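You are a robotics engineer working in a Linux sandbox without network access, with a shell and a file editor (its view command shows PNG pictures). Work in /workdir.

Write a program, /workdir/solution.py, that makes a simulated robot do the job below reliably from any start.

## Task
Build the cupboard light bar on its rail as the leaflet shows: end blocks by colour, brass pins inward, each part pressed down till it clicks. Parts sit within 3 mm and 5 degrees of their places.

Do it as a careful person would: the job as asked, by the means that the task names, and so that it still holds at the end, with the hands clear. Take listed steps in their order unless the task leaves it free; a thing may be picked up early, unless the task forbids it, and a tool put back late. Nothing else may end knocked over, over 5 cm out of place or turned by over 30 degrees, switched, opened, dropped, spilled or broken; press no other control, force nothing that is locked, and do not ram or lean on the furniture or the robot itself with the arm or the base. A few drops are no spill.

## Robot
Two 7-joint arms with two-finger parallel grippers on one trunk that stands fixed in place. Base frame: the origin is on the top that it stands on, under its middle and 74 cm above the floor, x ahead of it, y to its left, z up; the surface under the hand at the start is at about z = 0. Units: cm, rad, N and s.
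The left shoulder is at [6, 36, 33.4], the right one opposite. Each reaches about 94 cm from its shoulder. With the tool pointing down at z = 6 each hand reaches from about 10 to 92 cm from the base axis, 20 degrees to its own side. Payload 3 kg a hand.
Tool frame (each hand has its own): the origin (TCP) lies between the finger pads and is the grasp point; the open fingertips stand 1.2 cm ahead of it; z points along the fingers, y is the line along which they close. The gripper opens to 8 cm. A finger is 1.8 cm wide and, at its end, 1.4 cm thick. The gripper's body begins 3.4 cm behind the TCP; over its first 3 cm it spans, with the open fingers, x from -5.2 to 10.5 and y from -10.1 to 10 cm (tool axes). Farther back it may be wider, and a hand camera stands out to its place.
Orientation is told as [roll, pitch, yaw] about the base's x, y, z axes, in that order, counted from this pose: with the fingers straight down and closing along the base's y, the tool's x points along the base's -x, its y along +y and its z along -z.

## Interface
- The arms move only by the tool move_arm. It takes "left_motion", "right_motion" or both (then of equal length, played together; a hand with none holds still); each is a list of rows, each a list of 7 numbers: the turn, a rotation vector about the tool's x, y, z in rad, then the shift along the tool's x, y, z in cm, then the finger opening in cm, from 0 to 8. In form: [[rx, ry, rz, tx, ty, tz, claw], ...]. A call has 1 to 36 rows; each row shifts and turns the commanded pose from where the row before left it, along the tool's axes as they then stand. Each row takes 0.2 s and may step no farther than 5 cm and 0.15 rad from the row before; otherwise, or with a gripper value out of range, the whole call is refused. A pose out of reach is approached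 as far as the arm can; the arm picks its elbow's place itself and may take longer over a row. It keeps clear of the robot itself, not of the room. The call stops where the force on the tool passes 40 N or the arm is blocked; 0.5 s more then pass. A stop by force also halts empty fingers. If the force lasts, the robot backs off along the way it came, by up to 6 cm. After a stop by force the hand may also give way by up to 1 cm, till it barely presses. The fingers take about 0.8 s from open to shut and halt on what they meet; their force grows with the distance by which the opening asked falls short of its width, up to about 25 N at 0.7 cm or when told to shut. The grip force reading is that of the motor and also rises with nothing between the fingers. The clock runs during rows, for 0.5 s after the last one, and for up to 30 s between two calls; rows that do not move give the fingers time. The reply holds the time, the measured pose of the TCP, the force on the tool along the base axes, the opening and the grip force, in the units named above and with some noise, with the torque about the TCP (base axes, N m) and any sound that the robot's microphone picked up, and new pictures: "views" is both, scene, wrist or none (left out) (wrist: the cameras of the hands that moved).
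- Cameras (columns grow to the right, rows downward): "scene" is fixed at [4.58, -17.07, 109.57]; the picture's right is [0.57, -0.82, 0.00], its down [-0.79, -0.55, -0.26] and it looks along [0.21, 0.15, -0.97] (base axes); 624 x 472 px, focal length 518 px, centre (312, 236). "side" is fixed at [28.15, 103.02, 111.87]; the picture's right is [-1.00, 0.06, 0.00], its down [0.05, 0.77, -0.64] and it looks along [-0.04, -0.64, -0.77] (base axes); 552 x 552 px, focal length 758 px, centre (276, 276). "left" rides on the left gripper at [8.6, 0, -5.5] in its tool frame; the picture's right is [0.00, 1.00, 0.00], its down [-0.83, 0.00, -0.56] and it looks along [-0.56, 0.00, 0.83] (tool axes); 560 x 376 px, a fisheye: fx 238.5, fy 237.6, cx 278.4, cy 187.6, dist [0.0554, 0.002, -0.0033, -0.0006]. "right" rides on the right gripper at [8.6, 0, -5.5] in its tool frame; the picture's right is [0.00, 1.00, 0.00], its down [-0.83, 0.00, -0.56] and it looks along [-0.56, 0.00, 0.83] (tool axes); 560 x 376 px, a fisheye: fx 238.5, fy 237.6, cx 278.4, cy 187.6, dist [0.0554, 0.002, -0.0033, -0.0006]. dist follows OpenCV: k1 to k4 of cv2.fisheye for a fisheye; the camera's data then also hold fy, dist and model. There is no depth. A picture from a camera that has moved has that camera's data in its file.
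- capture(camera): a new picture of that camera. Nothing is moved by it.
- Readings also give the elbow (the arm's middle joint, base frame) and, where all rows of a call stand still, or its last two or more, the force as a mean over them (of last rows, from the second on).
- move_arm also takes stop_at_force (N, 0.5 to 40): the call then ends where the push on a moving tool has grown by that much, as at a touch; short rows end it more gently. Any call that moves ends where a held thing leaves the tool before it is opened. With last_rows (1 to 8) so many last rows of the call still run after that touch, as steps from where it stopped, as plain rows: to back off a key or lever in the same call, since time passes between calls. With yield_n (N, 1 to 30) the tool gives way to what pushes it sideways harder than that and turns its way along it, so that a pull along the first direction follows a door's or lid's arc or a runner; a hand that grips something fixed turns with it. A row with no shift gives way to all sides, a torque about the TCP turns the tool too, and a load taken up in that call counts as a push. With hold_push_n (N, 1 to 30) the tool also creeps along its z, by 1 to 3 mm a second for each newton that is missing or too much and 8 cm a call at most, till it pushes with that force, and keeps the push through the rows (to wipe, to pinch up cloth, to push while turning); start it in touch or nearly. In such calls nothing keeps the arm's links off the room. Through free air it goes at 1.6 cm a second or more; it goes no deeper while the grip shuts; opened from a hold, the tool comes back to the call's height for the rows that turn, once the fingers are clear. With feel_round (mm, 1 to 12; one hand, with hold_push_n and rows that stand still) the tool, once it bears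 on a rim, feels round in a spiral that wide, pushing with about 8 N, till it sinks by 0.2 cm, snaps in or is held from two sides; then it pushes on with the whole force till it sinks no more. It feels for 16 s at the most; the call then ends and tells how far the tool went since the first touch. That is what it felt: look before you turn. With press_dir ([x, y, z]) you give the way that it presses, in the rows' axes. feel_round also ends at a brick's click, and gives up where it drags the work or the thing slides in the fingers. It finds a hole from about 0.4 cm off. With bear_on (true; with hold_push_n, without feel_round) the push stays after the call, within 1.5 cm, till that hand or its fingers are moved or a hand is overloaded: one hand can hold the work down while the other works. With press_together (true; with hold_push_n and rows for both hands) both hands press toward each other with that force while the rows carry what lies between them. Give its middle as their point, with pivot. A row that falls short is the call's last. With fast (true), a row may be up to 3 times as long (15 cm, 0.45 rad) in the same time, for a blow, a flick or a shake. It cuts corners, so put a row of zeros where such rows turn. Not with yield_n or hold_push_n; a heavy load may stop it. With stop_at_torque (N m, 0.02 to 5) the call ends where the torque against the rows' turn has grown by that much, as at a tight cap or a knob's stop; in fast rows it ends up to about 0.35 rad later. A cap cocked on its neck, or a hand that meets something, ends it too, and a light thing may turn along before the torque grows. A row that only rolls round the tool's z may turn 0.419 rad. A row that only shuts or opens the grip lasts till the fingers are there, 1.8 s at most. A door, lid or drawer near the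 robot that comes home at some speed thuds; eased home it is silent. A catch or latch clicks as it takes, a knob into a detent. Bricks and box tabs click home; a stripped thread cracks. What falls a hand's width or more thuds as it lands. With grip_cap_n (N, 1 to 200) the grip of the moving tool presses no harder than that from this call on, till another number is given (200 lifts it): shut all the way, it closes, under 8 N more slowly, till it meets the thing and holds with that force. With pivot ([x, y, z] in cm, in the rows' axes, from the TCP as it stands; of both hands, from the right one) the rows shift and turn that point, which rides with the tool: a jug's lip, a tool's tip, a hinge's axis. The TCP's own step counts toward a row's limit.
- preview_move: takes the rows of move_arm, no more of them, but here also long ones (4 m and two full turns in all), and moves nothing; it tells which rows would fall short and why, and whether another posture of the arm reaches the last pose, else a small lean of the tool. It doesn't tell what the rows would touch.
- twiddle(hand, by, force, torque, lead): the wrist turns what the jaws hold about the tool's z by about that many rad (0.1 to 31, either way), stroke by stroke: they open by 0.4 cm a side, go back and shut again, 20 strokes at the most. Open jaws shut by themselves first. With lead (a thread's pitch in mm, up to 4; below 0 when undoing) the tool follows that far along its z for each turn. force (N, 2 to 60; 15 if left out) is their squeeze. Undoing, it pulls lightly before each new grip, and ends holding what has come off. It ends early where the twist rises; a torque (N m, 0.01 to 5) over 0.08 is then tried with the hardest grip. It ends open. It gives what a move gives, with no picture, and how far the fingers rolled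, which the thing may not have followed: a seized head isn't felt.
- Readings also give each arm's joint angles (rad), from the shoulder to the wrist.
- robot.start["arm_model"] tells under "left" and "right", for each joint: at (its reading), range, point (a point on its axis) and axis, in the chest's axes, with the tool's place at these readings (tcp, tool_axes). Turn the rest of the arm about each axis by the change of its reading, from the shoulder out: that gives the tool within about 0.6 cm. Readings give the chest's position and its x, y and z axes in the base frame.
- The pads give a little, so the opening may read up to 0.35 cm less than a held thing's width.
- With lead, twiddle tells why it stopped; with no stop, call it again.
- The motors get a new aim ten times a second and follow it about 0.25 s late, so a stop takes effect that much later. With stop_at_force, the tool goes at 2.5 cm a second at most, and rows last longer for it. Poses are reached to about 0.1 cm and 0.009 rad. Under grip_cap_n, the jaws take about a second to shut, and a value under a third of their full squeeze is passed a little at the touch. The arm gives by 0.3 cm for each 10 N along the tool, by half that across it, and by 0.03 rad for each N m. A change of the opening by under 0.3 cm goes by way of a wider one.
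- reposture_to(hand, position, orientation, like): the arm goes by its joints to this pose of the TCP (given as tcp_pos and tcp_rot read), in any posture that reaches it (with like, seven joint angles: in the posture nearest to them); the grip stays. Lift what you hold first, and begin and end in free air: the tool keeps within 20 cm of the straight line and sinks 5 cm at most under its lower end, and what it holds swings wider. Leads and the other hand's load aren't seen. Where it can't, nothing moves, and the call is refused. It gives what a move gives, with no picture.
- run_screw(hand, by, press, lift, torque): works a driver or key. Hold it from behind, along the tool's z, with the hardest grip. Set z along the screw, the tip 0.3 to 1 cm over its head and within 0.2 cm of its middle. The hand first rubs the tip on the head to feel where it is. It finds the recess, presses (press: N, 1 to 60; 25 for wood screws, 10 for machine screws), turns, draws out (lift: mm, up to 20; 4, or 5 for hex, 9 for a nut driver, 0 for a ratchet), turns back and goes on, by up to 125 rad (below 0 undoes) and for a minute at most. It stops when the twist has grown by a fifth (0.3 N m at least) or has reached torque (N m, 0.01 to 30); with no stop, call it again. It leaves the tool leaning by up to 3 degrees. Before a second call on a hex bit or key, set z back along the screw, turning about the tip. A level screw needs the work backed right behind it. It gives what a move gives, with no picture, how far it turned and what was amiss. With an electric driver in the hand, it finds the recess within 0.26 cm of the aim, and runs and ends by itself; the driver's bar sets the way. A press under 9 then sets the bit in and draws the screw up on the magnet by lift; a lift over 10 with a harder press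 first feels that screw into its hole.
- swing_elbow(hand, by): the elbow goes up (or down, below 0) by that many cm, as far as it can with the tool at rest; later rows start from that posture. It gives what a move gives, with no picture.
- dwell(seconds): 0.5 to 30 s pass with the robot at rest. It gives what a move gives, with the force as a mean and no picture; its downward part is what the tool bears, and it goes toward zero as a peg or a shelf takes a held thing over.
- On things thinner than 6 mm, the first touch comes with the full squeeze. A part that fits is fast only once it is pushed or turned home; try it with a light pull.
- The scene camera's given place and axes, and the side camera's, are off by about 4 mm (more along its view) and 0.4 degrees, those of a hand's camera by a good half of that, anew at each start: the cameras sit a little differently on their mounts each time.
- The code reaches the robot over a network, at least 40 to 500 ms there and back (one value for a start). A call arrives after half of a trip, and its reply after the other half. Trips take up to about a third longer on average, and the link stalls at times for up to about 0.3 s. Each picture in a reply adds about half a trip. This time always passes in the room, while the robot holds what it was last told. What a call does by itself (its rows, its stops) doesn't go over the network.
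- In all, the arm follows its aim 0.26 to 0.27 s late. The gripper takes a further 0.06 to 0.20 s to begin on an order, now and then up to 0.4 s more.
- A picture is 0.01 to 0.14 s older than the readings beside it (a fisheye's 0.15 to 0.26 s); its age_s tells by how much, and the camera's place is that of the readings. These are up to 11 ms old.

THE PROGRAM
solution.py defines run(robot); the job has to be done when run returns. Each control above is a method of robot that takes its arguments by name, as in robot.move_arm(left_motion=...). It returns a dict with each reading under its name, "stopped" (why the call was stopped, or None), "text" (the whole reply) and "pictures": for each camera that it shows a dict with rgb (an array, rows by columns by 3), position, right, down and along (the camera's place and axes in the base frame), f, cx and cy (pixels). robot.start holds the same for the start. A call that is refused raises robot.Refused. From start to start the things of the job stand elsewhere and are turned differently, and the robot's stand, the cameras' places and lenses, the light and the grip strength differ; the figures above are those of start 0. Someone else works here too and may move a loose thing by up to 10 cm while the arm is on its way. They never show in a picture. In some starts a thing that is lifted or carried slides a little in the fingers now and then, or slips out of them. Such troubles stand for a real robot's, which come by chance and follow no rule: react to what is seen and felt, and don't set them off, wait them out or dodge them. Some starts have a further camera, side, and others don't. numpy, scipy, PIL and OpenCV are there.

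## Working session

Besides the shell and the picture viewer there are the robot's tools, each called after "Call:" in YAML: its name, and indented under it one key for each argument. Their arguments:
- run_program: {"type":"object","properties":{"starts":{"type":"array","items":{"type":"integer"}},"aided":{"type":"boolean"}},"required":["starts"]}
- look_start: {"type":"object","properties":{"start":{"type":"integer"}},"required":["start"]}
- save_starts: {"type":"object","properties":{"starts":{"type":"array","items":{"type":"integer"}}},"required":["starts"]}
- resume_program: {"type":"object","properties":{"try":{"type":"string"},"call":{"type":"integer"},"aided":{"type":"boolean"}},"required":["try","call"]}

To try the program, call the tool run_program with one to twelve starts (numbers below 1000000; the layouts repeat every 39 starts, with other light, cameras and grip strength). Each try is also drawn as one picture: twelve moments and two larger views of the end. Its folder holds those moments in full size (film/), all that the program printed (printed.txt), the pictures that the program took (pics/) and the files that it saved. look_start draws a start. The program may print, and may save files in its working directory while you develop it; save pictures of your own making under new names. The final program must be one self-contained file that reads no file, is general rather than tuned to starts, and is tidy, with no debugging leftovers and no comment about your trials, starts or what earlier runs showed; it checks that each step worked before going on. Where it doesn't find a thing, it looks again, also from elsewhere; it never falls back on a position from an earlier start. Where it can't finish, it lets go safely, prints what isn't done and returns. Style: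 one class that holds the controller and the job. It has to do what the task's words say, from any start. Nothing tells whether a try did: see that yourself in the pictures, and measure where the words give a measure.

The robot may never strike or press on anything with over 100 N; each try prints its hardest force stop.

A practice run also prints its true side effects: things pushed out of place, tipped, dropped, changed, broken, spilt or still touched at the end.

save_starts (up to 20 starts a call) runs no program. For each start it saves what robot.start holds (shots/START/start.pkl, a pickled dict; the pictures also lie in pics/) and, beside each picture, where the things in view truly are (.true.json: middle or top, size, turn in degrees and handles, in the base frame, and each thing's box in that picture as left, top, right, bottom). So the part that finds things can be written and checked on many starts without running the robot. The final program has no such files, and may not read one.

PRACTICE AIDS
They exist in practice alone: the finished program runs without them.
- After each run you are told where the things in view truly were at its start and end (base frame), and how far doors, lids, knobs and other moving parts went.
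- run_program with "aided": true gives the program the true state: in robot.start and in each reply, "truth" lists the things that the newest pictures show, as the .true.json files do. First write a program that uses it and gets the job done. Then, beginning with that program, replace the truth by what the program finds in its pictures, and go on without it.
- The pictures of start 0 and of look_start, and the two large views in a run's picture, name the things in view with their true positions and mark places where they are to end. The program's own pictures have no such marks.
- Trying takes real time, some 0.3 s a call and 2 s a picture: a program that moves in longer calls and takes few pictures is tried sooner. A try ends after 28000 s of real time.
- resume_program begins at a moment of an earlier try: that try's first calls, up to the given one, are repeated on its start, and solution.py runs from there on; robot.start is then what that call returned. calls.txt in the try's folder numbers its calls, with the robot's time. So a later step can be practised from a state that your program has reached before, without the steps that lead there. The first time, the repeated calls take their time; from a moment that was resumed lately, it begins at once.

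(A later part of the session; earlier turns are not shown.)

```bash
cd /workdir/dev && ls && python build.py && wc -l ../solution.py *.py | head -50 && cat build.py && cat show.sh
```

```text
a.png
b.png
base.py
build.py
cal2.py
cal3.py
cal4.py
cal5.py
cal6.py
cal7.py
calib.py
clear.py
dbg.py
exp3.py
gaps.py
h_fine.py
h_survey.py
hard.py
job.py
kin.py
motion.py
peek.py
plan.py
probe.py
pull.py
replay.py
scenes0.png
scenes18.png
scenes27.png
scenes36.png
scenes9.png
show.sh
sight.py
sol_v1_debug.py
sub.py
tclose.py
tmap.py
toss.py
tplan.py
tprobe.py
tsight.py
ttumb.py
twhy.py
util.py
vis.py
z1.py
z2.py
z3.py
z4.py
z5.py
z6.py
z7.py
z8.py
z9.py
zclose.py
zlooks.py
zover.py
zview.py
1666 lines
  1665 ../solution.py
    42 base.py
    21 build.py
    29 cal2.py
    31 cal3.py
    18 cal4.py
    24 cal5.py
    30 cal6.py
    22 cal7.py
    53 calib.py
    18 clear.py
    56 dbg.py
   110 exp3.py
    12 gaps.py
    28 h_fine.py
    31 h_survey.py
    13 hard.py
   408 job.py
    23 kin.py
   402 motion.py
     3 peek.py
   306 plan.py
    15 probe.py
    19 pull.py
    19 replay.py
   501 sight.py
  1157 sol_v1_debug.py
     5 sub.py
    40 tclose.py
    16 tmap.py
    45 toss.py
    46 tplan.py
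    10 tprobe.py
    32 tsight.py
     9 ttumb.py
    31 twhy.py
    58 util.py
   118 vis.py
    17 z1.py
    31 z2.py
    25 z3.py
    10 z4.py
     3 z5.py
    10 z6.py
     8 z7.py
    16 z8.py
    23 z9.py
    10 zclose.py
    11 zlooks.py
     9 zover.py
"""Merges the mixins into one class; with 'final', strips the debug hooks."""
import re,sys
final='final' in sys.argv
heads,inits,bodies=[],[],[]
for name in ('motion','sight','plan','job'):
    s=open(f'/workdir/dev/{name}.py').read().split('#--\n')[-1]
    head,body=re.split(r'^class .*:\n',s,flags=re.M)
    m=re.match(r'    def __init__\(self, robot\):\n((?:        .*\n)+)\n',body)
    inits.append(m.group(1).replace('        super().__init__(robot)\n','')); bodies.append(body[m.end():].rstrip()+'\n'); heads.append(head)
consts,funcs=[],[]
for h in heads:
    i=h.find('\ndef '); consts.append((h if i<0 else h[:i]).strip()); funcs+=[h[i:].strip()] if i>=0 else []
titles=['Arms','Sight','Planning','The job']
out='\n\n'.join(consts)+'\n\n\n'+'\n\n\n'.join(funcs)+'\n\n\nclass LightBar:\n    """Builds the cupboard light bar on its rail."""\n\n    def __init__(self, robot):\n'+''.join(inits)+''.join(f'\n    # {t}\n\n{b}' for t,b in zip(titles,bodies))
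out=out.replace('def debug(*args):\n    pass\n\n\n','')
if final: out=re.sub(r'^ *debug\(.*\n','',out,flags=re.M).replace('Refused as error:','Refused:')
else: out+=open('/workdir/dev/dbg.py').read()
out+='\n\ndef run(robot):\n    LightBar(robot).run()\n'
if not final:
    for extra in [a for a in sys.argv[1:] if a.endswith('.py')]: out+=open(extra).read()
open('/workdir/solution.py','w').write(out); compile(out,'s','exec'); print(len(out.split('\n')),'lines')
#!/bin/bash
# brief log of a run: show.sh 032 [start]
for d in /workdir/runs/$1_start${2:-*}; do echo "== $(basename $d): $(tail -1 $d/printed.txt | cut -c1-150)"; grep -v "^  pre \|^  meas \|heard snap\|^  before\|press 12 .*CLICK\|SEATED [a-z ]* [0-9]* $\|MOUNT .*cost [0-9]\.[0-9] " $d/log.txt | cut -c1-${W:-170}; done
```

```bash
cd /workdir/dev && cat job.py
```

```text
from plan import *
#--
# How far above its seat a part first meets what it goes into or over.
ENTRY = {'lamp': 0.6, 'power block': 0.6, 'sensor block': 0.6, 'link': 0.8, 'cover': 1.4}
RAIL_KNOWN = (0.3, 0.3, 1e-3, 1e-4, 1e-4, 0.02)
TUMBLED = (0.3, 0.3, 0.3, 0.02, 0.02, 0.02)
HELD_FIRMLY = (0.3, 0.1, 0.005, 0.002, 0.002, 0.006)
HELD_ANYHOW = (0.6, 0.1, 0.4, 0.004, 0.2, 0.006)
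SUNK = 0.25
PRESS_FORCE = 12
AWKWARD = 12
MOST_DETOURS = 10
MOST_STEPS = 80
MOST_SETBACKS = 16


class Job(Plan):
    def __init__(self, robot):
        super().__init__(robot)
        self.lost = []
        self.views = []
        self.extra_views = []
        self.inspected = []
        self.stale = True
        self.rail_goal = None
        self.carried = None
        self.faults = []

    def gaze(self, vantages):
        """Pictures from those of these vantages to which there is a way."""
        views = []
        for hand, q in sorted(filter(None, vantages), key=lambda vantage: vantage[0] != (self.busy or 'left')):
            if self.travel(hand, q, 8):
                views.append(self.look(hand))
        return views

    def survey(self):
        """Finds the rail, the loose parts and all that stands in the way."""
        for hand in HANDS:
            self.park(hand)
        views = [self.look(camera) for camera in ('scene',) + HANDS]
        self.find_wall(views)
        rail = self.find_rail(views)
        for x in (15, 35):
            if rail is None:
                views += self.gaze(self.overview(x, y, 42, 0) for y in (65, 35, 5, -25))
                rail = self.find_rail(views)
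        require(rail, 'the rail is not in sight')
        first = self.rail is None
        x, y = rail.pose[:2, 3] + (0 if first else self.random.uniform(-3, 3, 2))
        rows = ((-10, 0, (36, 12, -12, -34)), (6, -np.pi / 2, (40, 14)), (6, np.pi / 2, (-14, -38)), (24, np.pi, (34, 0, -32)))
        views += self.gaze(self.overview(x + dx, y + dy, CLUTTER_HEIGHT + 7, facing) for dx, facing, column in rows for dy in column)
        doubt = 1 if first else 0.1
        self.fit([rail], views, (1.0, 0.6, 0.3), calibrate=('scene',), doubt=doubt)
        moved = first or abs(apply(rail.pose, outline('rail')) - apply(self.rail.pose, outline('rail'))).max() > 2
        self.rail = rail
        self.find_wall(views)
        self.take_stock(self.find_parts(views, (0, y - 55), (self.wall, y + 55), doubt), views)
        if moved:
            self.rail_goal = self.better_rail_pose()
        self.stale = False
        debug(self, 'survey', views)

    def take_stock(self, found, views):
        """Tells which of the parts found are those known before, seeks the others from near by, and maps the room."""
        known = [part for part in self.loose if lies_flat(part) and part.doubts < 2]
        self.lost += [part for part in self.loose if not lies_flat(part) or part.doubts >= 2]
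        self.loose = []
        pairs = sorted((np.linalg.norm(middle(old) - middle(new)), i, j) for i, old in enumerate(known) for j, new in enumerate(found) if old.kind == new.kind)
        known, found = dict(enumerate(known)), dict(enumerate(found))
        for distance, i, j in pairs:
            if distance < 12 and i in known and j in found:
                self.loose.append(known.pop(i))
                self.loose[-1].pose = found.pop(j).pose
        sought, self.lost, close = self.lost + list(known.values()), [], []
        if sought:
            self.map_room(views + self.extra_views, self.loose)
            close = [view for part in sought for view in self.seek(part, views, found.values())]
        for part in found.values():
            wanted = len(self.free_places(part.kind)) - sum(other.kind == part.kind for other in self.loose)
            if wanted > 0 and all(self.box_gap(other, middle(part)) > 0.1 for other in self.loose):
                vars(part).update(refusals=[], detours=[], doubts=0)
                self.loose.append(part)
        self.lost = [part for part in self.lost if sum(other.kind == part.kind for other in self.loose) < len(self.free_places(part.kind))]
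        self.views = views + close
        self.map_room(self.views + self.extra_views, self.loose)

    def look_round(self, spots):
        """What was not seen counts as solid, so more views round a cramped spot may show more room; tells whether it took any."""
        for x, y in spots:
            if self.room_gap(np.array([(x, y, 9.)]))[0] < 12 and all(np.hypot(x - a, y - b) > 8 for a, b in self.inspected):
                self.inspected.append((x, y))
                self.extra_views += self.gaze(self.overview(x - 11 * np.cos(facing), y - 11 * np.sin(facing), CLUTTER_HEIGHT + 6, facing)
                                              for facing in np.arange(6) * np.pi / 3)
                self.map_room(self.views + self.extra_views, self.loose)
                debug(self, 'round', x, y)
                return True
        return False

    def seek(self, part, views, unclaimed):
        """Looks from four sides for a part that may lie anyhow near where it last was; returns the pictures taken."""
        spots = [middle(other) for other in unclaimed if other.kind == part.kind and np.linalg.norm(middle(other) - middle(part)) < 12]
        spots, taken = np.vstack(spots[:1] + [self.colour_boxes(part.kind, views, middle(part), 14)[:, :3, 3]]), []
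        for spot in [spots[0], *spots[np.linalg.norm(spots - spots[0], axis=1) > 4][:1]]:
            close = self.gaze(self.close_up(spot, facing) for facing in (np.arange(4) + self.random.uniform(-0.3, 0.3)) * np.pi / 2)
            taken += close
            found = self.find_tumbled(part.kind, close, spot) if close else None
            if found is not None:
                part.pose, part.doubts = found, 0
                place = self.nearest_place(part.kind, found)
                self.loose.append(part)
                if self.clicks > len(self.seated) and abs(self.rail.pose @ place - found).max() < 0.3:
                    self.count_seated(part, place)
                return taken
        self.lost.append(part)
        return taken

    def lose(self, part):
        """Notes that a part has to be sought near its last pose."""
        self.loose = [other for other in self.loose if other is not part]
        self.lost += [part] * (part is not self.rail)
        self.stale = True

    def count_seated(self, part, place):
        part.place = place
        self.loose = [other for other in self.loose if other is not part]
        self.seated.append(part)

    def approach(self, plans):
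        """Takes a hand over a thing, by the first of these plans that the arm can follow; returns that plan, if any."""
        tried = []
        for plan in islice(plans, 60):
            if len(tried) < 12 and not any(other.hand == plan.hand and abs(other.posture - plan.posture).max() < near for other, near in tried):
                debug(self, 'plan', plan)
                arrived = self.travel(plan.hand, plan.posture, plan.opening)
                if arrived and self.can_follow(plan.hand, [plan.pick, *plan.route, plan.drop]):
                    return plan
                debug(self, 'plan fails')
                self.shunned.append((plan.hand, plan.pick))
                tried.append((plan, 0.05 if arrived else 0.25))

    def check_place(self, plan):
        """Looks at the thing under the hand, which must still be where it was, and corrects the pick."""
        thing, hand = plan.thing, plan.hand
        openings = np.array([0, 2, 3, 4.5])
        room = self.hand_gaps(self.aim[hand], openings)[0]
        self.set_fingers(hand, plan.opening or openings[room >= min(room[0], 0.3)].max())
        view = self.look(hand)
        self.set_fingers(hand, plan.opening)
        seen = SimpleNamespace(kind=thing.kind, pose=thing.pose)
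        self.fit([seen], [view], (0.6, 0.3, 0.15, 0.1), [RAIL_KNOWN if thing is self.rail else FLAT if lies_flat(thing) else TUMBLED])
        self.find_pin(seen, [view] * int(lies_flat(thing)))
        debug(self, 'pre', view, seen, thing.pose)
        change = seen.pose @ np.linalg.inv(thing.pose)
        still = np.linalg.norm(middle(seen) - middle(thing)) < 1 and abs(heading(change)) < 0.2
        require(still and seen.support > (0.55 if lies_flat(thing) else 0.45), f'the {thing.kind} is not where it was')
        thing.pose, plan.pick = seen.pose, flattened(change) @ plan.pick

    def take(self, plan):
        hand, pick = plan.hand, plan.pick
        require(self.move(hand, [backed(pick, 2.6)], step=1, rest=1), 'the hand did not get to the part')
        self.settle(hand, backed(pick, 2.2))
        require(self.move(hand, [backed(pick, 0.2)], step=0.35, stop_at_force=7), 'the fingers met something')
        self.settle(hand, pick)
        plan.held = pose(*(np.linalg.inv(self.tool(hand)) @ pick)[:3, 3] * (1, 0, 1)) @ plan.held
        self.carried = plan
        self.set_fingers(hand, 0)
        self.check_grip(plan)

    def check_grip(self, plan):
        require(-0.45 < self.reply[plan.hand + '_opening'] - plan.width < plan.opening - plan.width - 0.6, f'the {plan.thing.kind} is not in the hand')

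    def carry(self, plan, route):
        hand = plan.hand
        arrived = self.move(hand, route[:1], step=1.5)
        for stretch, rest in zip(np.array_split(route[1:], 2), (0, 2)):
            arrived = arrived and self.elbow_clear(hand, stretch) and self.move(hand, stretch, rest=rest)
        self.check_grip(plan)
        require(arrived, f'the {plan.thing.kind} did not get there')

    def release(self, hand):
        self.set_fingers(hand, self.reply[hand + '_opening'] + PLAY)
        self.carried = None
        self.move(hand, [raised(self.aim[hand], LOOK_HEIGHT)], step=1.5)

    def lay_down(self, plan, goal):
        """Lowers a part till it touches and lets go; one that was not flat all the way has to be found again."""
        hand, part = plan.hand, plan.thing
        if self.move(hand, [raised(goal, 1.5)], step=1, stop_at_force=6):
            self.move(hand, [raised(goal, -0.5)], step=0.2, stop_at_force=3)
        flat, part.pose = lies_flat(part), self.tool(hand) @ plan.held
        if flat and lies_flat(part) and self.reply[hand + '_opening'] > 0.5:
            part.pose = flattened(part.pose)
        else:
            self.lose(part)
        self.release(hand)

    def lay(self, plan):
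        self.take(plan)
        self.carry(plan, plan.route)
        self.lay_down(plan, plan.drop)

    def poke(self, plan, force):
        """Sets the closed fingertips on a thing, with this force."""
        require(self.move(plan.hand, [raised(plan.pick, 1.6)], step=1, rest=1), 'the hand did not get to the part')
        require(not self.move(plan.hand, [raised(plan.pick, -1)], step=0.15, stop_at_force=force), f'the {plan.thing.kind} was not felt')

    def slide(self, plan):
        hand, part = plan.hand, plan.thing
        self.stale = True
        self.poke(plan, 3)
        self.bear_down(hand, 5, [self.aim[hand]] * 10 + [pose(*(plan.route[-1] - plan.route[0])[:3, 3]) @ self.aim[hand]], step=0.3)
        part.pose = plan.drop @ plan.held
        self.move(hand, [raised(self.aim[hand], LOOK_HEIGHT)], step=1.5)

    def drag_rail(self, plan):
        self.check_place(plan)
        self.take(plan)
        self.stale = True
        self.move(plan.hand, [plan.drop], step=0.3, stop_at_force=15)
        self.rail.pose = flattened(self.tool(plan.hand) @ plan.held)
        self.release(plan.hand)

    def measure(self, plan):
        """Finds the rail and the held part in one picture, so that the camera's own errors cancel.
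        Returns the part's pose in the tool's frame; None if it can't be made out."""
        hand, part = plan.hand, SimpleNamespace(kind=plan.thing.kind)
        view, tool, mount, rail = self.look(hand), self.tool(hand), self.mounts[hand], self.rail.pose
        fits = []
        for freedom, sunk, reach in ((HELD_FIRMLY, 0, 0.3), (HELD_ANYHOW, 0, 0.8), (HELD_ANYHOW, 0.35, 0.3), (HELD_ANYHOW, 0.7, 0.3)):
            part.pose = raised(tool @ plan.held, -sunk)
            self.fit([self.rail], [view], (0.8, 0.4), [RAIL_KNOWN])
            self.fit([self.rail, part], [view], (reach, reach * 0.6, 0.15, 0.1), [RAIL_KNOWN, freedom], (hand,), 0.3)
            slid = np.linalg.inv(tool @ plan.held) @ part.pose
            doubt = 0 if freedom is HELD_FIRMLY else 0.08 if slid[2, 3] < -SUNK else 0.2
            fits.append((part.support - doubt, self.rail.support, self.rail.pose, slid))
            self.mounts[hand], self.rail.pose = mount, rail
        support, rail_support, rail, slid = max(fits, key=lambda fit: fit[0])
        debug(self, 'measure', plan, view, fits, part)
        require(rail_support > 0.4, 'the rail is not where it was')
        self.rail.pose = rail
        if abs(slid[0, 3]) < 0.25:
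            slid[0, 3] *= 0.6
        held = plan.held @ slid
        if slid[2, 3] < -SUNK:
            plan.held, plan.route = plan.held @ pose(z=slid[2, 3]), raised(plan.route, -slid[2, 3])
        return held if support > 0.4 and abs(slid[2, 0]) < 0.25 else None

    def press_home(self, plan, place):
        """Lines the part up by sight and presses it down; tells whether it clicked into its seat."""
        hand, kind, entry = plan.hand, plan.thing.kind, ENTRY[plan.thing.kind] + 0.2
        self.clicked = False
        for attempt in range(3):
            held = self.measure(plan)
            require(held is not None, f'the {kind} has shifted in the hand')
            aside = pose(0.15 * self.leeway(place) * (attempt == 0 and kind not in ('link', 'cover')))
            seat = self.rail.pose @ aside @ place @ np.linalg.inv(held)
            self.settle(hand, raised(seat, max(self.tool(hand)[2, 3] - seat[2, 3], entry)))
            if attempt == 0:
                free = self.move(hand, [raised(seat, entry)], step=0.3, stop_at_force=4)
                debug(self, 'lower', plan, seat, free)
                self.move(hand, [] if free else [raised(self.aim[hand], 0.2)], rest=1)
                continue
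            debug(self, 'before', plan, seat, None)
            self.move(hand, [raised(seat, -1.2)], step=0.1, stop_at_force=PRESS_FORCE)
            debug(self, 'press', plan, seat, 12)
            if not self.clicked and kind != 'cover':
                self.bear_down(hand, 20, rest=3, feel_round=4)
                debug(self, 'press', plan, seat, 'feel')
            down = self.tool(hand)[2, 3] - seat[2, 3] < 0.3
            if self.clicked and down:
                return True
            self.check_grip(plan)
            self.move(hand, [raised(self.aim[hand], entry)], step=0.3, rest=2)
            if down and kind == 'cover':
                break
        return False

    def mount(self, plan):
        """Brings a part to its place and presses it in. A cover that goes right down without a click is tried in the next place."""
        part, drop = plan.thing, plan.drop
        self.take(plan)
        self.carry(plan, plan.route)
        for _ in self.free_places(part.kind):
            place = self.nearest_place(part.kind, drop @ plan.held)
            if self.press_home(plan, place):
                self.count_seated(part, place)
                self.release(plan.hand)
                debug(self, 'seated', plan)
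                return self.secure(part)
            print(f'The {part.kind} did not click in at {place[0, 3]:.0f} cm along the rail.')
            part.refusals.append(round(place[0, 3]))
            onward = self.onward(plan) if part.kind == 'cover' else None
            if not onward:
                break
            plan.route, drop = np.concatenate([plan.route, onward.route]), onward.drop
            self.carry(plan, onward.route)
        require(part.kind == 'cover', f'the {part.kind} did not click in')
        self.let_go()

    def secure(self, part):
        """If a joint was heard to come loose, presses the parts round this one down till it has clicked again."""
        for other in sorted(self.seated, key=lambda other: abs(other.place[0, 3] - part.place[0, 3]))[:7]:
            plan = self.clicks < len(self.seated) and self.approach(self.plans(SLIDING, [(other, (self.rail.pose @ other.place)[None], 0)]))
            if plan:
                self.poke(plan, PRESS_FORCE)
                self.move(plan.hand, [raised(plan.pick, LOOK_HEIGHT)], step=1.5)
        if self.clicks < len(self.seated):
            self.faults.append(f'a joint near a {part.kind} may be loose')
        self.clicks = len(self.seated)

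    def carry_out(self, plans):
        plan = self.approach(plans)
        require(plan, 'there is no way to the next part')
        self.shunned.append((plan.hand, plan.pick))
        if plan.thing is self.rail:
            self.drag_rail(plan)
        else:
            plan.thing.doubts += 1
            self.check_place(plan)
            if plan.purpose != MOUNTING:
                plan.thing.detours.append(plan.thing.pose)
            {MOUNTING: self.mount, LAYING: self.lay, SLIDING: self.slide}[plan.purpose](plan)
            plan.thing.doubts = 0
        self.shunned.pop()

    def room_plans(self):
        """Plans that clear the rail's way, or else draw it to where the hand can work on it."""
        goal = SimpleNamespace(kind='rail', pose=self.rail_goal)
        for part in self.loose:
            if self.box_gap(goal, apply(part.pose, outline(part.kind))).min() < 1.4 and len(part.detours) < 3:
                return self.laying_plans([part], goal)
        self.rail_goal = None
        return self.plans(SLIDING, [(self.rail, goal.pose[None], 0)])

    def detour_plans(self, parts):
        parts = [part for part in parts if len(part.detours) < MOST_DETOURS]
        return merge(*(self.laying_plans(parts, self.rail), self.sliding_plans(parts)) if parts else (), key=lambda plan: plan.cost)

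    def part_plans(self, parts):
        """Plans that mount one of these parts or, if that is awkward, first move it to a better spot."""
        plans = self.mounting_plans(parts)
        best = next(plans, None)
        if best and best.cost < AWKWARD:
            return chain([best], plans)
        if self.look_round([best.pick[:2, 3], best.drop[:2, 3]] if best else [part.pose[:2, 3] for part in parts]):
            return self.part_plans(parts)
        if best is None:
            return self.detour_plans(parts)
        return merge([best], plans, self.detour_plans([best.thing]) if len(best.thing.detours) < 2 else [], key=lambda plan: plan.cost)

    def next_step(self):
        """Sets right a part that has tumbled, makes room at the rail, or goes on with the leaflet's steps."""
        tumbled = sorted((part for part in self.loose if not lies_flat(part)), key=lambda part: -middle(part)[2])
        self.look_round(part.pose[:2, 3] for part in tumbled)
        for plans in chain((self.detour_plans([part]) for part in tumbled), (self.room_plans() for _ in range(self.rail_goal is not None))):
            best = next(plans, None)
            if best:
                return self.carry_out(chain([best], plans))
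        self.rail_goal = None
        kind = self.missing()[0]
        parts = [part for part in self.loose if part.kind == kind and lies_flat(part)]
        require(parts, f'no {kind} lies ready')
        self.carry_out(self.part_plans(parts))

    def let_go(self):
        """Puts what the hand holds back where it came from and gets the hand clear."""
        plan, hand = self.carried, self.busy
        if plan and plan.thing is self.rail:
            self.release(hand)
        elif plan and self.reply[hand + '_opening'] > 0.5:
            nearest = np.linalg.norm((plan.route - self.tool(hand))[:, :2], axis=(1, 2)).argmin()
            if self.move(hand, [raised(self.aim[hand], plan.route[nearest, 2, 3] - self.aim[hand][2, 3])], step=1):
                self.move(hand, plan.route[nearest::-1])
            if self.reply[hand + '_opening'] > 0.5:
                self.lay_down(plan, raised(self.aim[hand], plan.pick[2, 3] - self.aim[hand][2, 3]))
        if self.carried:
            plan.thing.pose, self.carried = self.tool(hand) @ plan.held, None
            self.lose(plan.thing)
        if hand and self.aim[hand][2, 3] < 7:
            self.move(hand, [raised(self.aim[hand], LOOK_HEIGHT)], step=1.5)

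    def missing(self):
        return [kind for kind in PLACES for _ in self.free_places(kind)]

    def run(self):
        setbacks, troubles = [], (RuntimeError, ValueError, self.robot.Refused)
        for _ in range(MOST_STEPS):
            if not self.missing() or len(setbacks) >= MOST_SETBACKS or setbacks and setbacks.count(setbacks[-1]) >= 4:
                break
            try:
                if self.stale:
                    self.let_go()
                    self.survey()
                if self.missing():
                    self.next_step()
            except troubles as trouble:
                print(f'Setback: {trouble}.')
                debug(self, 'setback', trouble)
                setbacks.append((str(trouble), len(self.seated)))
                self.stale = True
        with suppress(*troubles):
            self.let_go()
        for hand in HANDS:
            with suppress(*troubles):
                self.park(hand)
        undone = [f'a {kind} is not mounted' for kind in self.missing()] + self.faults
        print('Not done: ' + '; '.join(undone) + '.' if undone else 'The light bar is built.')
```

Call:
run_program:
  starts: [14,16,30,23,10,0,6,15]

```text
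start 14: the program ran to its end; ended at 1187 s after 631 calls; force stops 0; side effects: none; picture: runs/035_start14/film.png
truly, at the start (base frame, cm): light rail middle [29.3, 18.5, 0.6], turned -89.0 degrees; lamp module middle [18.0, 35.1, 1.1], turned 70.0 degrees; lamp module middle [38.9, 22.8, 1.1], turned -89.0 degrees; lamp module middle [17.6, 17.9, 1.1], turned -60.0 degrees; lamp module middle [36.5, 2.3, 1.1], turned -88.0 degrees; power block middle [36.8, 44.4, 1.1], turned -120.0 degrees; sensor block middle [40.4, -8.9, 1.1], turned 17.0 degrees; link piece middle [20.9, 47.5, 0.7], turned 3.0 degrees; link piece middle [51.5, 41.5, 0.7], turned -6.0 degrees; link piece middle [18.2, 9.2, 0.7], turned -81.0 degrees; link piece middle [16.6, -12.0, 0.7], turned -149.0 degrees; link piece middle [48.5, 46.1, 0.7], turned -120.0 degrees; opal cover middle [38.3, 32.8, 1.2], turned 168.0 degrees; opal cover middle [42.3, 44.7, 1.2], turned 90.0 degrees; opal cover middle [41.3, 11.0, 1.2], turned 179.0 degrees; opal cover middle [44.8, 1.8, 1.2], turned -117.0 degrees
truly, at the end (base frame, cm): light rail middle [29.1, 18.4, 0.6], turned -89.0 degrees; lamp module middle [28.8, 33.4, 1.6], turned 91.0 degrees; lamp module middle [29.0, 23.4, 1.6], turned -89.0 degrees; lamp module middle [29.1, 13.4, 1.6], turned -89.0 degrees; lamp module middle [29.3, 3.4, 1.6], turned -89.0 degrees; power block middle [28.7, 40.5, 1.6], turned -89.0 degrees; sensor block middle [29.4, -3.7, 1.6], turned -89.0 degrees; link piece middle [28.7, 38.4, 2.6], turned -89.0 degrees; link piece middle [29.4, -1.6, 2.6], turned -89.0 degrees; link piece middle [29.2, 8.4, 2.6], turned -89.0 degrees; link piece middle [28.9, 28.4, 2.6], turned -89.0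 degrees; link piece middle [29.1, 18.4, 2.6], turned -89.0 degrees; opal cover middle [28.8, 33.4, 1.7], turned 91.0 degrees; opal cover middle [29.0, 23.4, 1.7], turned 91.0 degrees; opal cover middle [29.1, 13.4, 1.7], turned -89.0 degrees; opal cover middle [29.3, 3.4, 1.7], turned -89.0 degrees
The cover did not click in at 15 cm along the rail.
The cover did not click in at 15 cm along the rail.
The cover did not click in at 15 cm along the rail.
The cover did not click in at -5 cm along the rail.
The light bar is built.

start 16: the program did not end by itself; ended at 619 s after 355 calls; force stops 0; side effects: none; picture: runs/035_start16/film.png
truly, at the start (base frame, cm): light rail middle [20.5, 5.0, 0.6], turned 88.0 degrees; lamp module middle [37.3, 40.7, 1.1], turned 91.0 degrees; lamp module middle [43.8, 31.6, 1.1], turned 98.0 degrees; lamp module middle [30.4, 12.2, 1.1], turned -104.0 degrees; lamp module middle [34.3, -13.7, 1.1], turned -92.0 degrees; power block middle [47.2, 21.5, 1.1], turned 90.0 degrees; sensor block middle [42.3, -11.8, 1.1], turned -22.0 degrees; link piece middle [59.8, 34.3, 0.7], turned -116.0 degrees; link piece middle [17.4, 34.0, 0.7], turned 178.0 degrees; link piece middle [41.6, -18.0, 0.7], turned -11.0 degrees; link piece middle [41.6, -24.7, 0.7], turned 3.0 degrees; link piece middle [31.1, 36.4, 0.7], turned 168.0 degrees; opal cover middle [31.3, 23.9, 1.2], turned -105.0 degrees; opal cover middle [41.6, 10.9, 1.2], turned 36.0 degrees; opal cover middle [40.3, 1.8, 1.2], turned 15.0 degrees; opal cover middle [52.8, -18.8, 1.2], turned 174.0 degrees
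truly, at the end (base frame, cm): light rail middle [22.6, 2.1, 0.6], turned 88.0 degrees; lamp module middle [22.0, -12.9, 1.6], turned -92.0 degrees; lamp module middle [22.4, -2.9, 1.6], turned 88.0 degrees; lamp module middle [23.2, 17.1, 1.6], turned -93.0 degrees; lamp module middle [22.8, 7.1, 1.6], turned 87.0 degrees; power block middle [21.7, -20.0, 1.6], turned 88.0 degrees; sensor block middle [23.5, 24.2, 1.6], turned 87.0 degrees; link piece middle [59.8, 34.3, 0.7], turned -116.0 degrees; link piece middle [17.4, 34.0, 0.7], turned 178.0 degrees; link piece middle [22.6, 2.1, 2.6], turned -92.0 degrees; link piece middle [21.8, -17.9, 2.6], turned -92.0 degrees; link piece middle [23.4, 22.1, 2.6], turned 87.0 degrees; opal cover middle [31.3, 23.9, 1.2], turned -105.0 degrees; opal cover middle [41.6, 10.9, 1.2], turned 36.0 degrees; opal cover middle [40.3, 1.8, 1.2], turned 15.0 degrees; opal cover middle [52.8, -18.8, 1.2], turned 174.0 degrees

start 30: the program did not end by itself; ended at 1011 s after 456 calls; force stops 0; side effects: none; picture: runs/035_start30/film.png
truly, at the start (base frame, cm): light rail middle [28.5, 15.5, 0.6], turned -90.0 degrees; lamp module middle [38.3, 52.2, 1.1], turned -5.0 degrees; lamp module middle [36.4, 23.8, 1.1], turned -87.0 degrees; lamp module middle [11.8, 19.5, 1.1], turned 78.0 degrees; lamp module middle [37.4, 10.3, 1.1], turned -104.0 degrees; power block middle [43.6, 44.8, 1.1], turned -146.0 degrees; sensor block middle [24.6, -15.4, 1.1], turned -101.0 degrees; link piece middle [53.4, 43.0, 0.7], turned 65.0 degrees; link piece middle [43.5, 2.2, 0.7], turned 13.0 degrees; link piece middle [20.2, -5.0, 0.7], turned 46.0 degrees; link piece middle [46.8, -16.1, 0.7], turned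 -83.0 degrees; link piece middle [15.8, 41.1, 0.7], turned -24.0 degrees; opal cover middle [44.6, 18.9, 1.2], turned -83.0 degrees; opal cover middle [37.3, 33.9, 1.2], turned 155.0 degrees; opal cover middle [21.1, 6.6, 1.2], turned -113.0 degrees; opal cover middle [40.1, -9.2, 1.2], turned 108.0 degrees
truly, at the end (base frame, cm): light rail middle [30.9, 15.4, 0.6], turned -96.0 degrees; lamp module middle [32.3, 30.4, 1.6], turned -96.0 degrees; lamp module middle [30.4, 10.5, 1.6], turned -95.0 degrees; lamp module middle [31.4, 20.4, 1.6], turned 84.0 degrees; lamp module middle [29.4, 0.5, 1.6], turned -95.0 degrees; power block middle [33.0, 37.4, 1.6], turned -96.0 degrees; sensor block middle [28.7, -6.6, 1.6], turned -96.0 degrees; link piece middle [30.9, 15.4, 2.6], turned -95.0 degrees; link piece middle [29.9, 5.5, 2.6], turned -96.0 degrees; link piece middle [28.9, -4.5, 2.6], turned 85.0 degrees; link piece middle [31.9, 25.4, 2.6], turned 85.0 degrees; link piece middle [17.4, 41.2, 0.7], turned -24.0 degrees; opal cover middle [44.6, 18.9, 1.2], turned -83.0 degrees; opal cover middle [38.7, 33.9, 1.2], turned 157.0 degrees; opal cover middle [21.1, 6.6, 1.2], turned -113.0 degrees; opal cover middle [40.1, -9.2, 1.2], turned 108.0 degrees
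Setback: the lamp is not in the hand.

start 23: the program ran to its end; ended at 1769 s after 884 calls; force stops 0; side effects: none; picture: runs/035_start23/film.png
truly, at the start (base frame, cm): light rail middle [19.6, 20.1, 0.6], turned -90.0 degrees; lamp module middle [46.4, 40.3, 1.1], turned -173.0 degrees; lamp module middle [27.1, 53.3, 1.1], turned 169.0 degrees; lamp module middle [27.1, 9.8, 1.1], turned -98.0 degrees; lamp module middle [25.0, -6.2, 1.1], turned -90.0 degrees; power block middle [36.7, 28.0, 1.1], turned -164.0 degrees; sensor block middle [35.2, -15.1, 1.1], turned 170.0 degrees; link piece middle [41.7, 48.1, 0.7], turned -112.0 degrees; link piece middle [29.6, 35.6, 0.7], turned -176.0 degrees; link piece middle [7.5, -11.4, 0.7], turned -134.0 degrees; link piece middle [33.5, -9.0, 0.7], turned -121.0 degrees; link piece middle [26.2, 43.3, 0.7], turned -16.0 degrees; opal cover middle [27.8, 26.5, 1.2], turned 22.0 degrees; opal cover middle [8.9, 24.3, 1.2], turned -1.0 degrees; opal cover middle [33.9, 6.8, 1.2], turned -109.0 degrees; opal cover middle [34.6, -3.0, 1.2], turned -176.0 degrees
truly, at the end (base frame, cm): light rail middle [23.9, 19.8, 0.6], turned -104.0 degrees; lamp module middle [25.1, 24.6, 1.6], turned 76.0 degrees; lamp module middle [27.5, 34.3, 1.6], turned -104.0 degrees; lamp module middle [22.7, 14.9, 1.6], turned -104.0 degrees; lamp module middle [20.3, 5.2, 1.6], turned -104.0 degrees; power block middle [29.3, 41.2, 1.6], turned -104.0 degrees; sensor block middle [18.5, -1.7, 1.6], turned -104.0 degrees; link piece middle [28.7, 39.2, 2.6], turned -104.0 degrees; link piece middle [21.5, 10.1, 2.6], turned -104.0 degrees; link piece middle [26.3, 29.5, 2.6], turned -104.0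 degrees; link piece middle [19.0, 0.4, 2.6], turned -104.0 degrees; link piece middle [23.9, 19.8, 2.6], turned -104.0 degrees; opal cover middle [27.5, 34.3, 1.7], turned -104.0 degrees; opal cover middle [9.8, 23.5, 1.2], turned -7.0 degrees; opal cover middle [22.7, 14.9, 1.7], turned -104.0 degrees; opal cover middle [20.3, 5.2, 1.7], turned -104.0 degrees
Setback: the cover is not where it was.
The cover did not click in at -5 cm along the rail.
Setback: the rail is not in sight.
Setback: the rail is not in sight.
Setback: the rail is not in sight.
Setback: the rail is not in sight.
Not done: a cover is not mounted.

start 10: the program ran to its end; ended at 1627 s after 781 calls; force stops 0; side effects: none; picture: runs/035_start10/film.png
truly, at the start (base frame, cm): light rail middle [28.8, 19.4, 0.6], turned -88.0 degrees; lamp module middle [17.2, 44.6, 1.1], turned -40.0 degrees; lamp module middle [39.8, 28.7, 1.1], turned -25.0 degrees; lamp module middle [45.2, 14.7, 1.1], turned -140.0 degrees; lamp module middle [37.9, 3.8, 1.1], turned 97.0 degrees; power block middle [38.7, 35.9, 1.1], turned -174.0 degrees; sensor block middle [39.4, -14.3, 1.1], turned -70.0 degrees; link piece middle [44.7, 35.2, 0.7], turned -75.0 degrees; link piece middle [11.8, 24.3, 0.7], turned -118.0 degrees; link piece middle [40.4, -6.5, 0.7], turned -57.0 degrees; link piece middle [12.0, 10.8, 0.7], turned -10.0 degrees; link piece middle [18.1, 19.6, 0.7], turned -151.0 degrees; opal cover middle [55.5, 38.8, 1.2], turned 96.0 degrees; opal cover middle [46.1, 43.0, 1.2], turned -15.0 degrees; opal cover middle [13.7, -2.6, 1.2], turned 17.0 degrees; opal cover middle [46.5, 0.5, 1.2], turned -66.0 degrees
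truly, at the end (base frame, cm): light rail middle [23.6, 7.0, 0.6], turned -93.0 degrees; lamp module middle [24.4, 22.0, 1.6], turned -93.0 degrees; lamp module middle [23.8, 12.0, 1.6], turned -93.0 degrees; lamp module middle [23.3, 2.0, 1.6], turned -93.0 degrees; lamp module middle [22.8, -8.0, 1.6], turned -93.0 degrees; power block middle [24.8, 29.1, 1.6], turned -93.0 degrees; sensor block middle [22.4, -15.0, 1.6], turned -93.0 degrees; link piece middle [23.0, -3.0, 2.6], turned 87.0 degrees; link piece middle [24.6, 27.0, 2.6], turned -93.0 degrees; link piece middle [22.5, -12.9, 2.6], turned -93.0 degrees; link piece middle [23.6, 7.0, 2.6], turned -93.0 degrees; link piece middle [24.1, 17.0, 2.6], turned -93.0 degrees; opal cover middle [24.4, 22.0, 1.7], turned -93.0 degrees; opal cover middle [23.8, 12.0, 1.7], turned 87.0 degrees; opal cover middle [23.3, 2.0, 1.7], turned 87.0 degrees; opal cover middle [22.8, -8.0, 1.7], turned -93.0 degrees
Setback: the lamp is not in the hand.
Setback: the link is not where it was.
The cover did not click in at 15 cm along the rail.
The light bar is built.

start 0: the program ran to its end; ended at 1441 s after 681 calls; force stops 0; side effects: none; picture: runs/035_start0/film.png
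truly, at the start (base frame, cm): light rail middle [29.6, 8.5, 0.6], turned -91.0 degrees; lamp module middle [37.8, 21.2, 1.1], turned 114.0 degrees; lamp module middle [18.0, 19.3, 1.1], turned 155.0 degrees; lamp module middle [37.1, 4.3, 1.1], turned -78.0 degrees; lamp module middle [18.3, -21.0, 1.1], turned 169.0 degrees; power block middle [37.5, 31.2, 1.1], turned -154.0 degrees; sensor block middle [43.4, -22.9, 1.1], turned -64.0 degrees; link piece middle [22.0, 34.2, 0.7], turned -172.0 degrees; link piece middle [33.7, 43.9, 0.7], turned 90.0 degrees; link piece middle [13.4, -7.1, 0.7], turned 116.0 degrees; link piece middle [46.4, 1.0, 0.7], turned 76.0 degrees; link piece middle [40.8, 41.0, 0.7], turned 1.0 degrees; opal cover middle [17.7, 5.0, 1.2], turned -36.0 degrees; opal cover middle [46.8, 10.0, 1.2], turned -104.0 degrees; opal cover middle [38.4, -10.1, 1.2], turned 115.0 degrees; opal cover middle [56.5, -22.2, 1.2], turned -122.0 degrees
truly, at the end (base frame, cm): light rail middle [30.1, 6.4, 0.6], turned -92.0 degrees; lamp module middle [29.9, 1.4, 1.6], turned 88.0 degrees; lamp module middle [30.3, 11.4, 1.6], turned 88.0 degrees; lamp module middle [29.5, -8.6, 1.6], turned -92.0 degrees; lamp module middle [30.7, 21.4, 1.6], turned 88.0 degrees; power block middle [31.0, 28.5, 1.6], turned -92.0 degrees; sensor block middle [29.2, -15.7, 1.6], turned -92.0 degrees; link piece middle [30.5, 16.4, 2.6], turned -92.0 degrees; link piece middle [29.3, -13.6, 2.6], turned 88.0 degrees; link piece middle [29.7, -3.6, 2.6], turned 88.0 degrees; link piece middle [30.1, 6.4, 2.6], turned 87.0 degrees; link piece middle [30.9, 26.4, 2.6], turned -93.0 degrees; opal cover middle [30.7, 21.4, 1.7], turned -92.0 degrees; opal cover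 middle [30.3, 11.4, 1.7], turned -92.0 degrees; opal cover middle [29.9, 1.4, 1.7], turned 88.0 degrees; opal cover middle [29.5, -8.6, 1.7], turned -92.0 degrees
The cover did not click in at 15 cm along the rail.
The cover did not click in at -5 cm along the rail.
The light bar is built.

start 6: the program ran to its end; ended at 2255 s after 905 calls; force stops 0; side effects: none; picture: runs/035_start6/film.png
truly, at the start (base frame, cm): light rail middle [27.7, 53.8, 0.6], turned -90.0 degrees; lamp module middle [34.9, 70.7, 1.1], turned -75.0 degrees; lamp module middle [8.2, 78.7, 1.1], turned 9.0 degrees; lamp module middle [37.4, 51.6, 1.1], turned 71.0 degrees; lamp module middle [36.0, 36.9, 1.1], turned -110.0 degrees; power block middle [49.1, 83.0, 1.1], turned 62.0 degrees; sensor block middle [39.0, 28.0, 1.1], turned 12.0 degrees; link piece middle [37.6, 84.2, 0.7], turned -165.0 degrees; link piece middle [20.2, 72.9, 0.7], turned -13.0 degrees; link piece middle [43.3, 42.3, 0.7], turned -83.0 degrees; link piece middle [46.5, 50.7, 0.7], turned -167.0 degrees; link piece middle [34.9, 61.3, 0.7], turned -27.0 degrees; opal cover middle [44.8, 63.7, 1.2], turned 124.0 degrees; opal cover middle [20.0, 84.7, 1.2], turned -120.0 degrees; opal cover middle [13.6, 58.8, 1.2], turned 130.0 degrees; opal cover middle [52.8, 25.1, 1.2], turned 25.0 degrees
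truly, at the end (base frame, cm): light rail middle [26.7, 56.7, 0.6], turned -83.0 degrees; lamp module middle [24.8, 71.6, 1.6], turned -83.0 degrees; lamp module middle [28.6, 41.8, 1.6], turned 97.0 degrees; lamp module middle [26.1, 61.6, 1.6], turned -83.0 degrees; lamp module middle [27.3, 51.7, 1.6], turned -83.0 degrees; power block middle [23.9, 78.6, 1.6], turned -83.0 degrees; sensor block middle [29.5, 34.8, 1.6], turned -82.0 degrees; link piece middle [24.2, 76.5, 2.6], turned -83.0 degrees; link piece middle [25.4, 66.6, 2.6], turned 97.0 degrees; link piece middle [29.2, 36.8, 2.6], turned -83.0 degrees; link piece middle [28.0, 46.8, 2.6], turned -82.0 degrees; link piece middle [26.7, 56.7, 2.6], turned -83.0 degrees; opal cover middle [44.8, 63.7, 1.2], turned 124.0 degrees; opal cover middle [34.0, 72.7, 1.2], turned -90.0 degrees; opal cover middle [13.6, 58.8, 1.2], turned 130.0 degrees; opal cover middle [52.8, 25.1, 1.2], turned 25.0 degrees
Setback: the rail is not where it was.
Setback: the lamp is not where it was.
Setback: the rail is not where it was.
Setback: the link was not felt.
The link did not click in at -10 cm along the rail.
Setback: the link did not click in.
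Setback: the link was not felt.
Setback: the link was not felt.
Setback: the link was not felt.
Setback: the link was not felt.
Setback: the rail is not in sight.
Setback: the rail is not in sight.
Setback: the rail is not in sight.
Setback: the rail is not in sight.
Not done: a cover is not mounted; a cover is not mounted; a cover is not mounted; a cover is not mounted.

start 15: the program ran to its end; ended at 1214 s after 636 calls; force stops 0; side effects: none; picture: runs/035_start15/film.png
truly, at the start (base frame, cm): light rail middle [28.5, 15.5, 0.6], turned -90.0 degrees; lamp module middle [22.1, 36.3, 1.1], turned 102.0 degrees; lamp module middle [40.6, 27.9, 1.1], turned -107.0 degrees; lamp module middle [38.3, 8.1, 1.1], turned 16.0 degrees; lamp module middle [34.5, -2.6, 1.1], turned -96.0 degrees; power block middle [42.8, 48.0, 1.1], turned 44.0 degrees; sensor block middle [27.7, -13.1, 1.1], turned 11.0 degrees; link piece middle [50.4, 45.4, 0.7], turned -155.0 degrees; link piece middle [43.3, 36.2, 0.7], turned -57.0 degrees; link piece middle [21.0, 15.0, 0.7], turned 2.0 degrees; link piece middle [52.3, -9.2, 0.7], turned -140.0 degrees; link piece middle [36.8, 39.3, 0.7], turned 1.0 degrees; opal cover middle [19.9, 6.3, 1.2], turned -114.0 degrees; opal cover middle [40.8, 17.5, 1.2], turned -31.0 degrees; opal cover middle [42.7, -8.9, 1.2], turned -178.0 degrees; opal cover middle [41.4, -0.2, 1.2], turned -96.0 degrees
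truly, at the end (base frame, cm): light rail middle [28.6, 15.3, 0.6], turned -90.0 degrees; lamp module middle [28.7, 30.3, 1.6], turned 90.0 degrees; lamp module middle [28.6, 10.3, 1.6], turned -90.0 degrees; lamp module middle [28.6, 0.3, 1.6], turned 90.0 degrees; lamp module middle [28.6, 20.3, 1.6], turned -90.0 degrees; power block middle [28.7, 37.4, 1.6], turned -90.0 degrees; sensor block middle [28.6, -6.8, 1.6], turned -90.0 degrees; link piece middle [28.7, 25.3, 2.6], turned -90.0 degrees; link piece middle [28.6, -4.7, 2.6], turned -90.0 degrees; link piece middle [28.6, 15.3, 2.6], turned 90.0 degrees; link piece middle [28.6, 5.3, 2.6], turned -90.0 degrees; link piece middle [28.7, 35.3, 2.6], turned -90.0 degrees; opal cover middle [28.7, 30.3, 1.7], turned -90.0 degrees; opal cover middle [28.6, 20.3, 1.7], turned -90.0 degrees; opal cover middle [28.6, 10.3, 1.7], turned 90.0 degrees; opal cover middle [28.6, 0.3, 1.7], turned -90.0 degrees
Setback: the lamp is not where it was.
The cover did not click in at 5 cm along the rail.
The cover did not click in at -5 cm along the rail.
The cover did not click in at 5 cm along the rail.
The cover did not click in at 15 cm along the rail.
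The cover did not click in at 15 cm along the rail.
The light bar is built.
```

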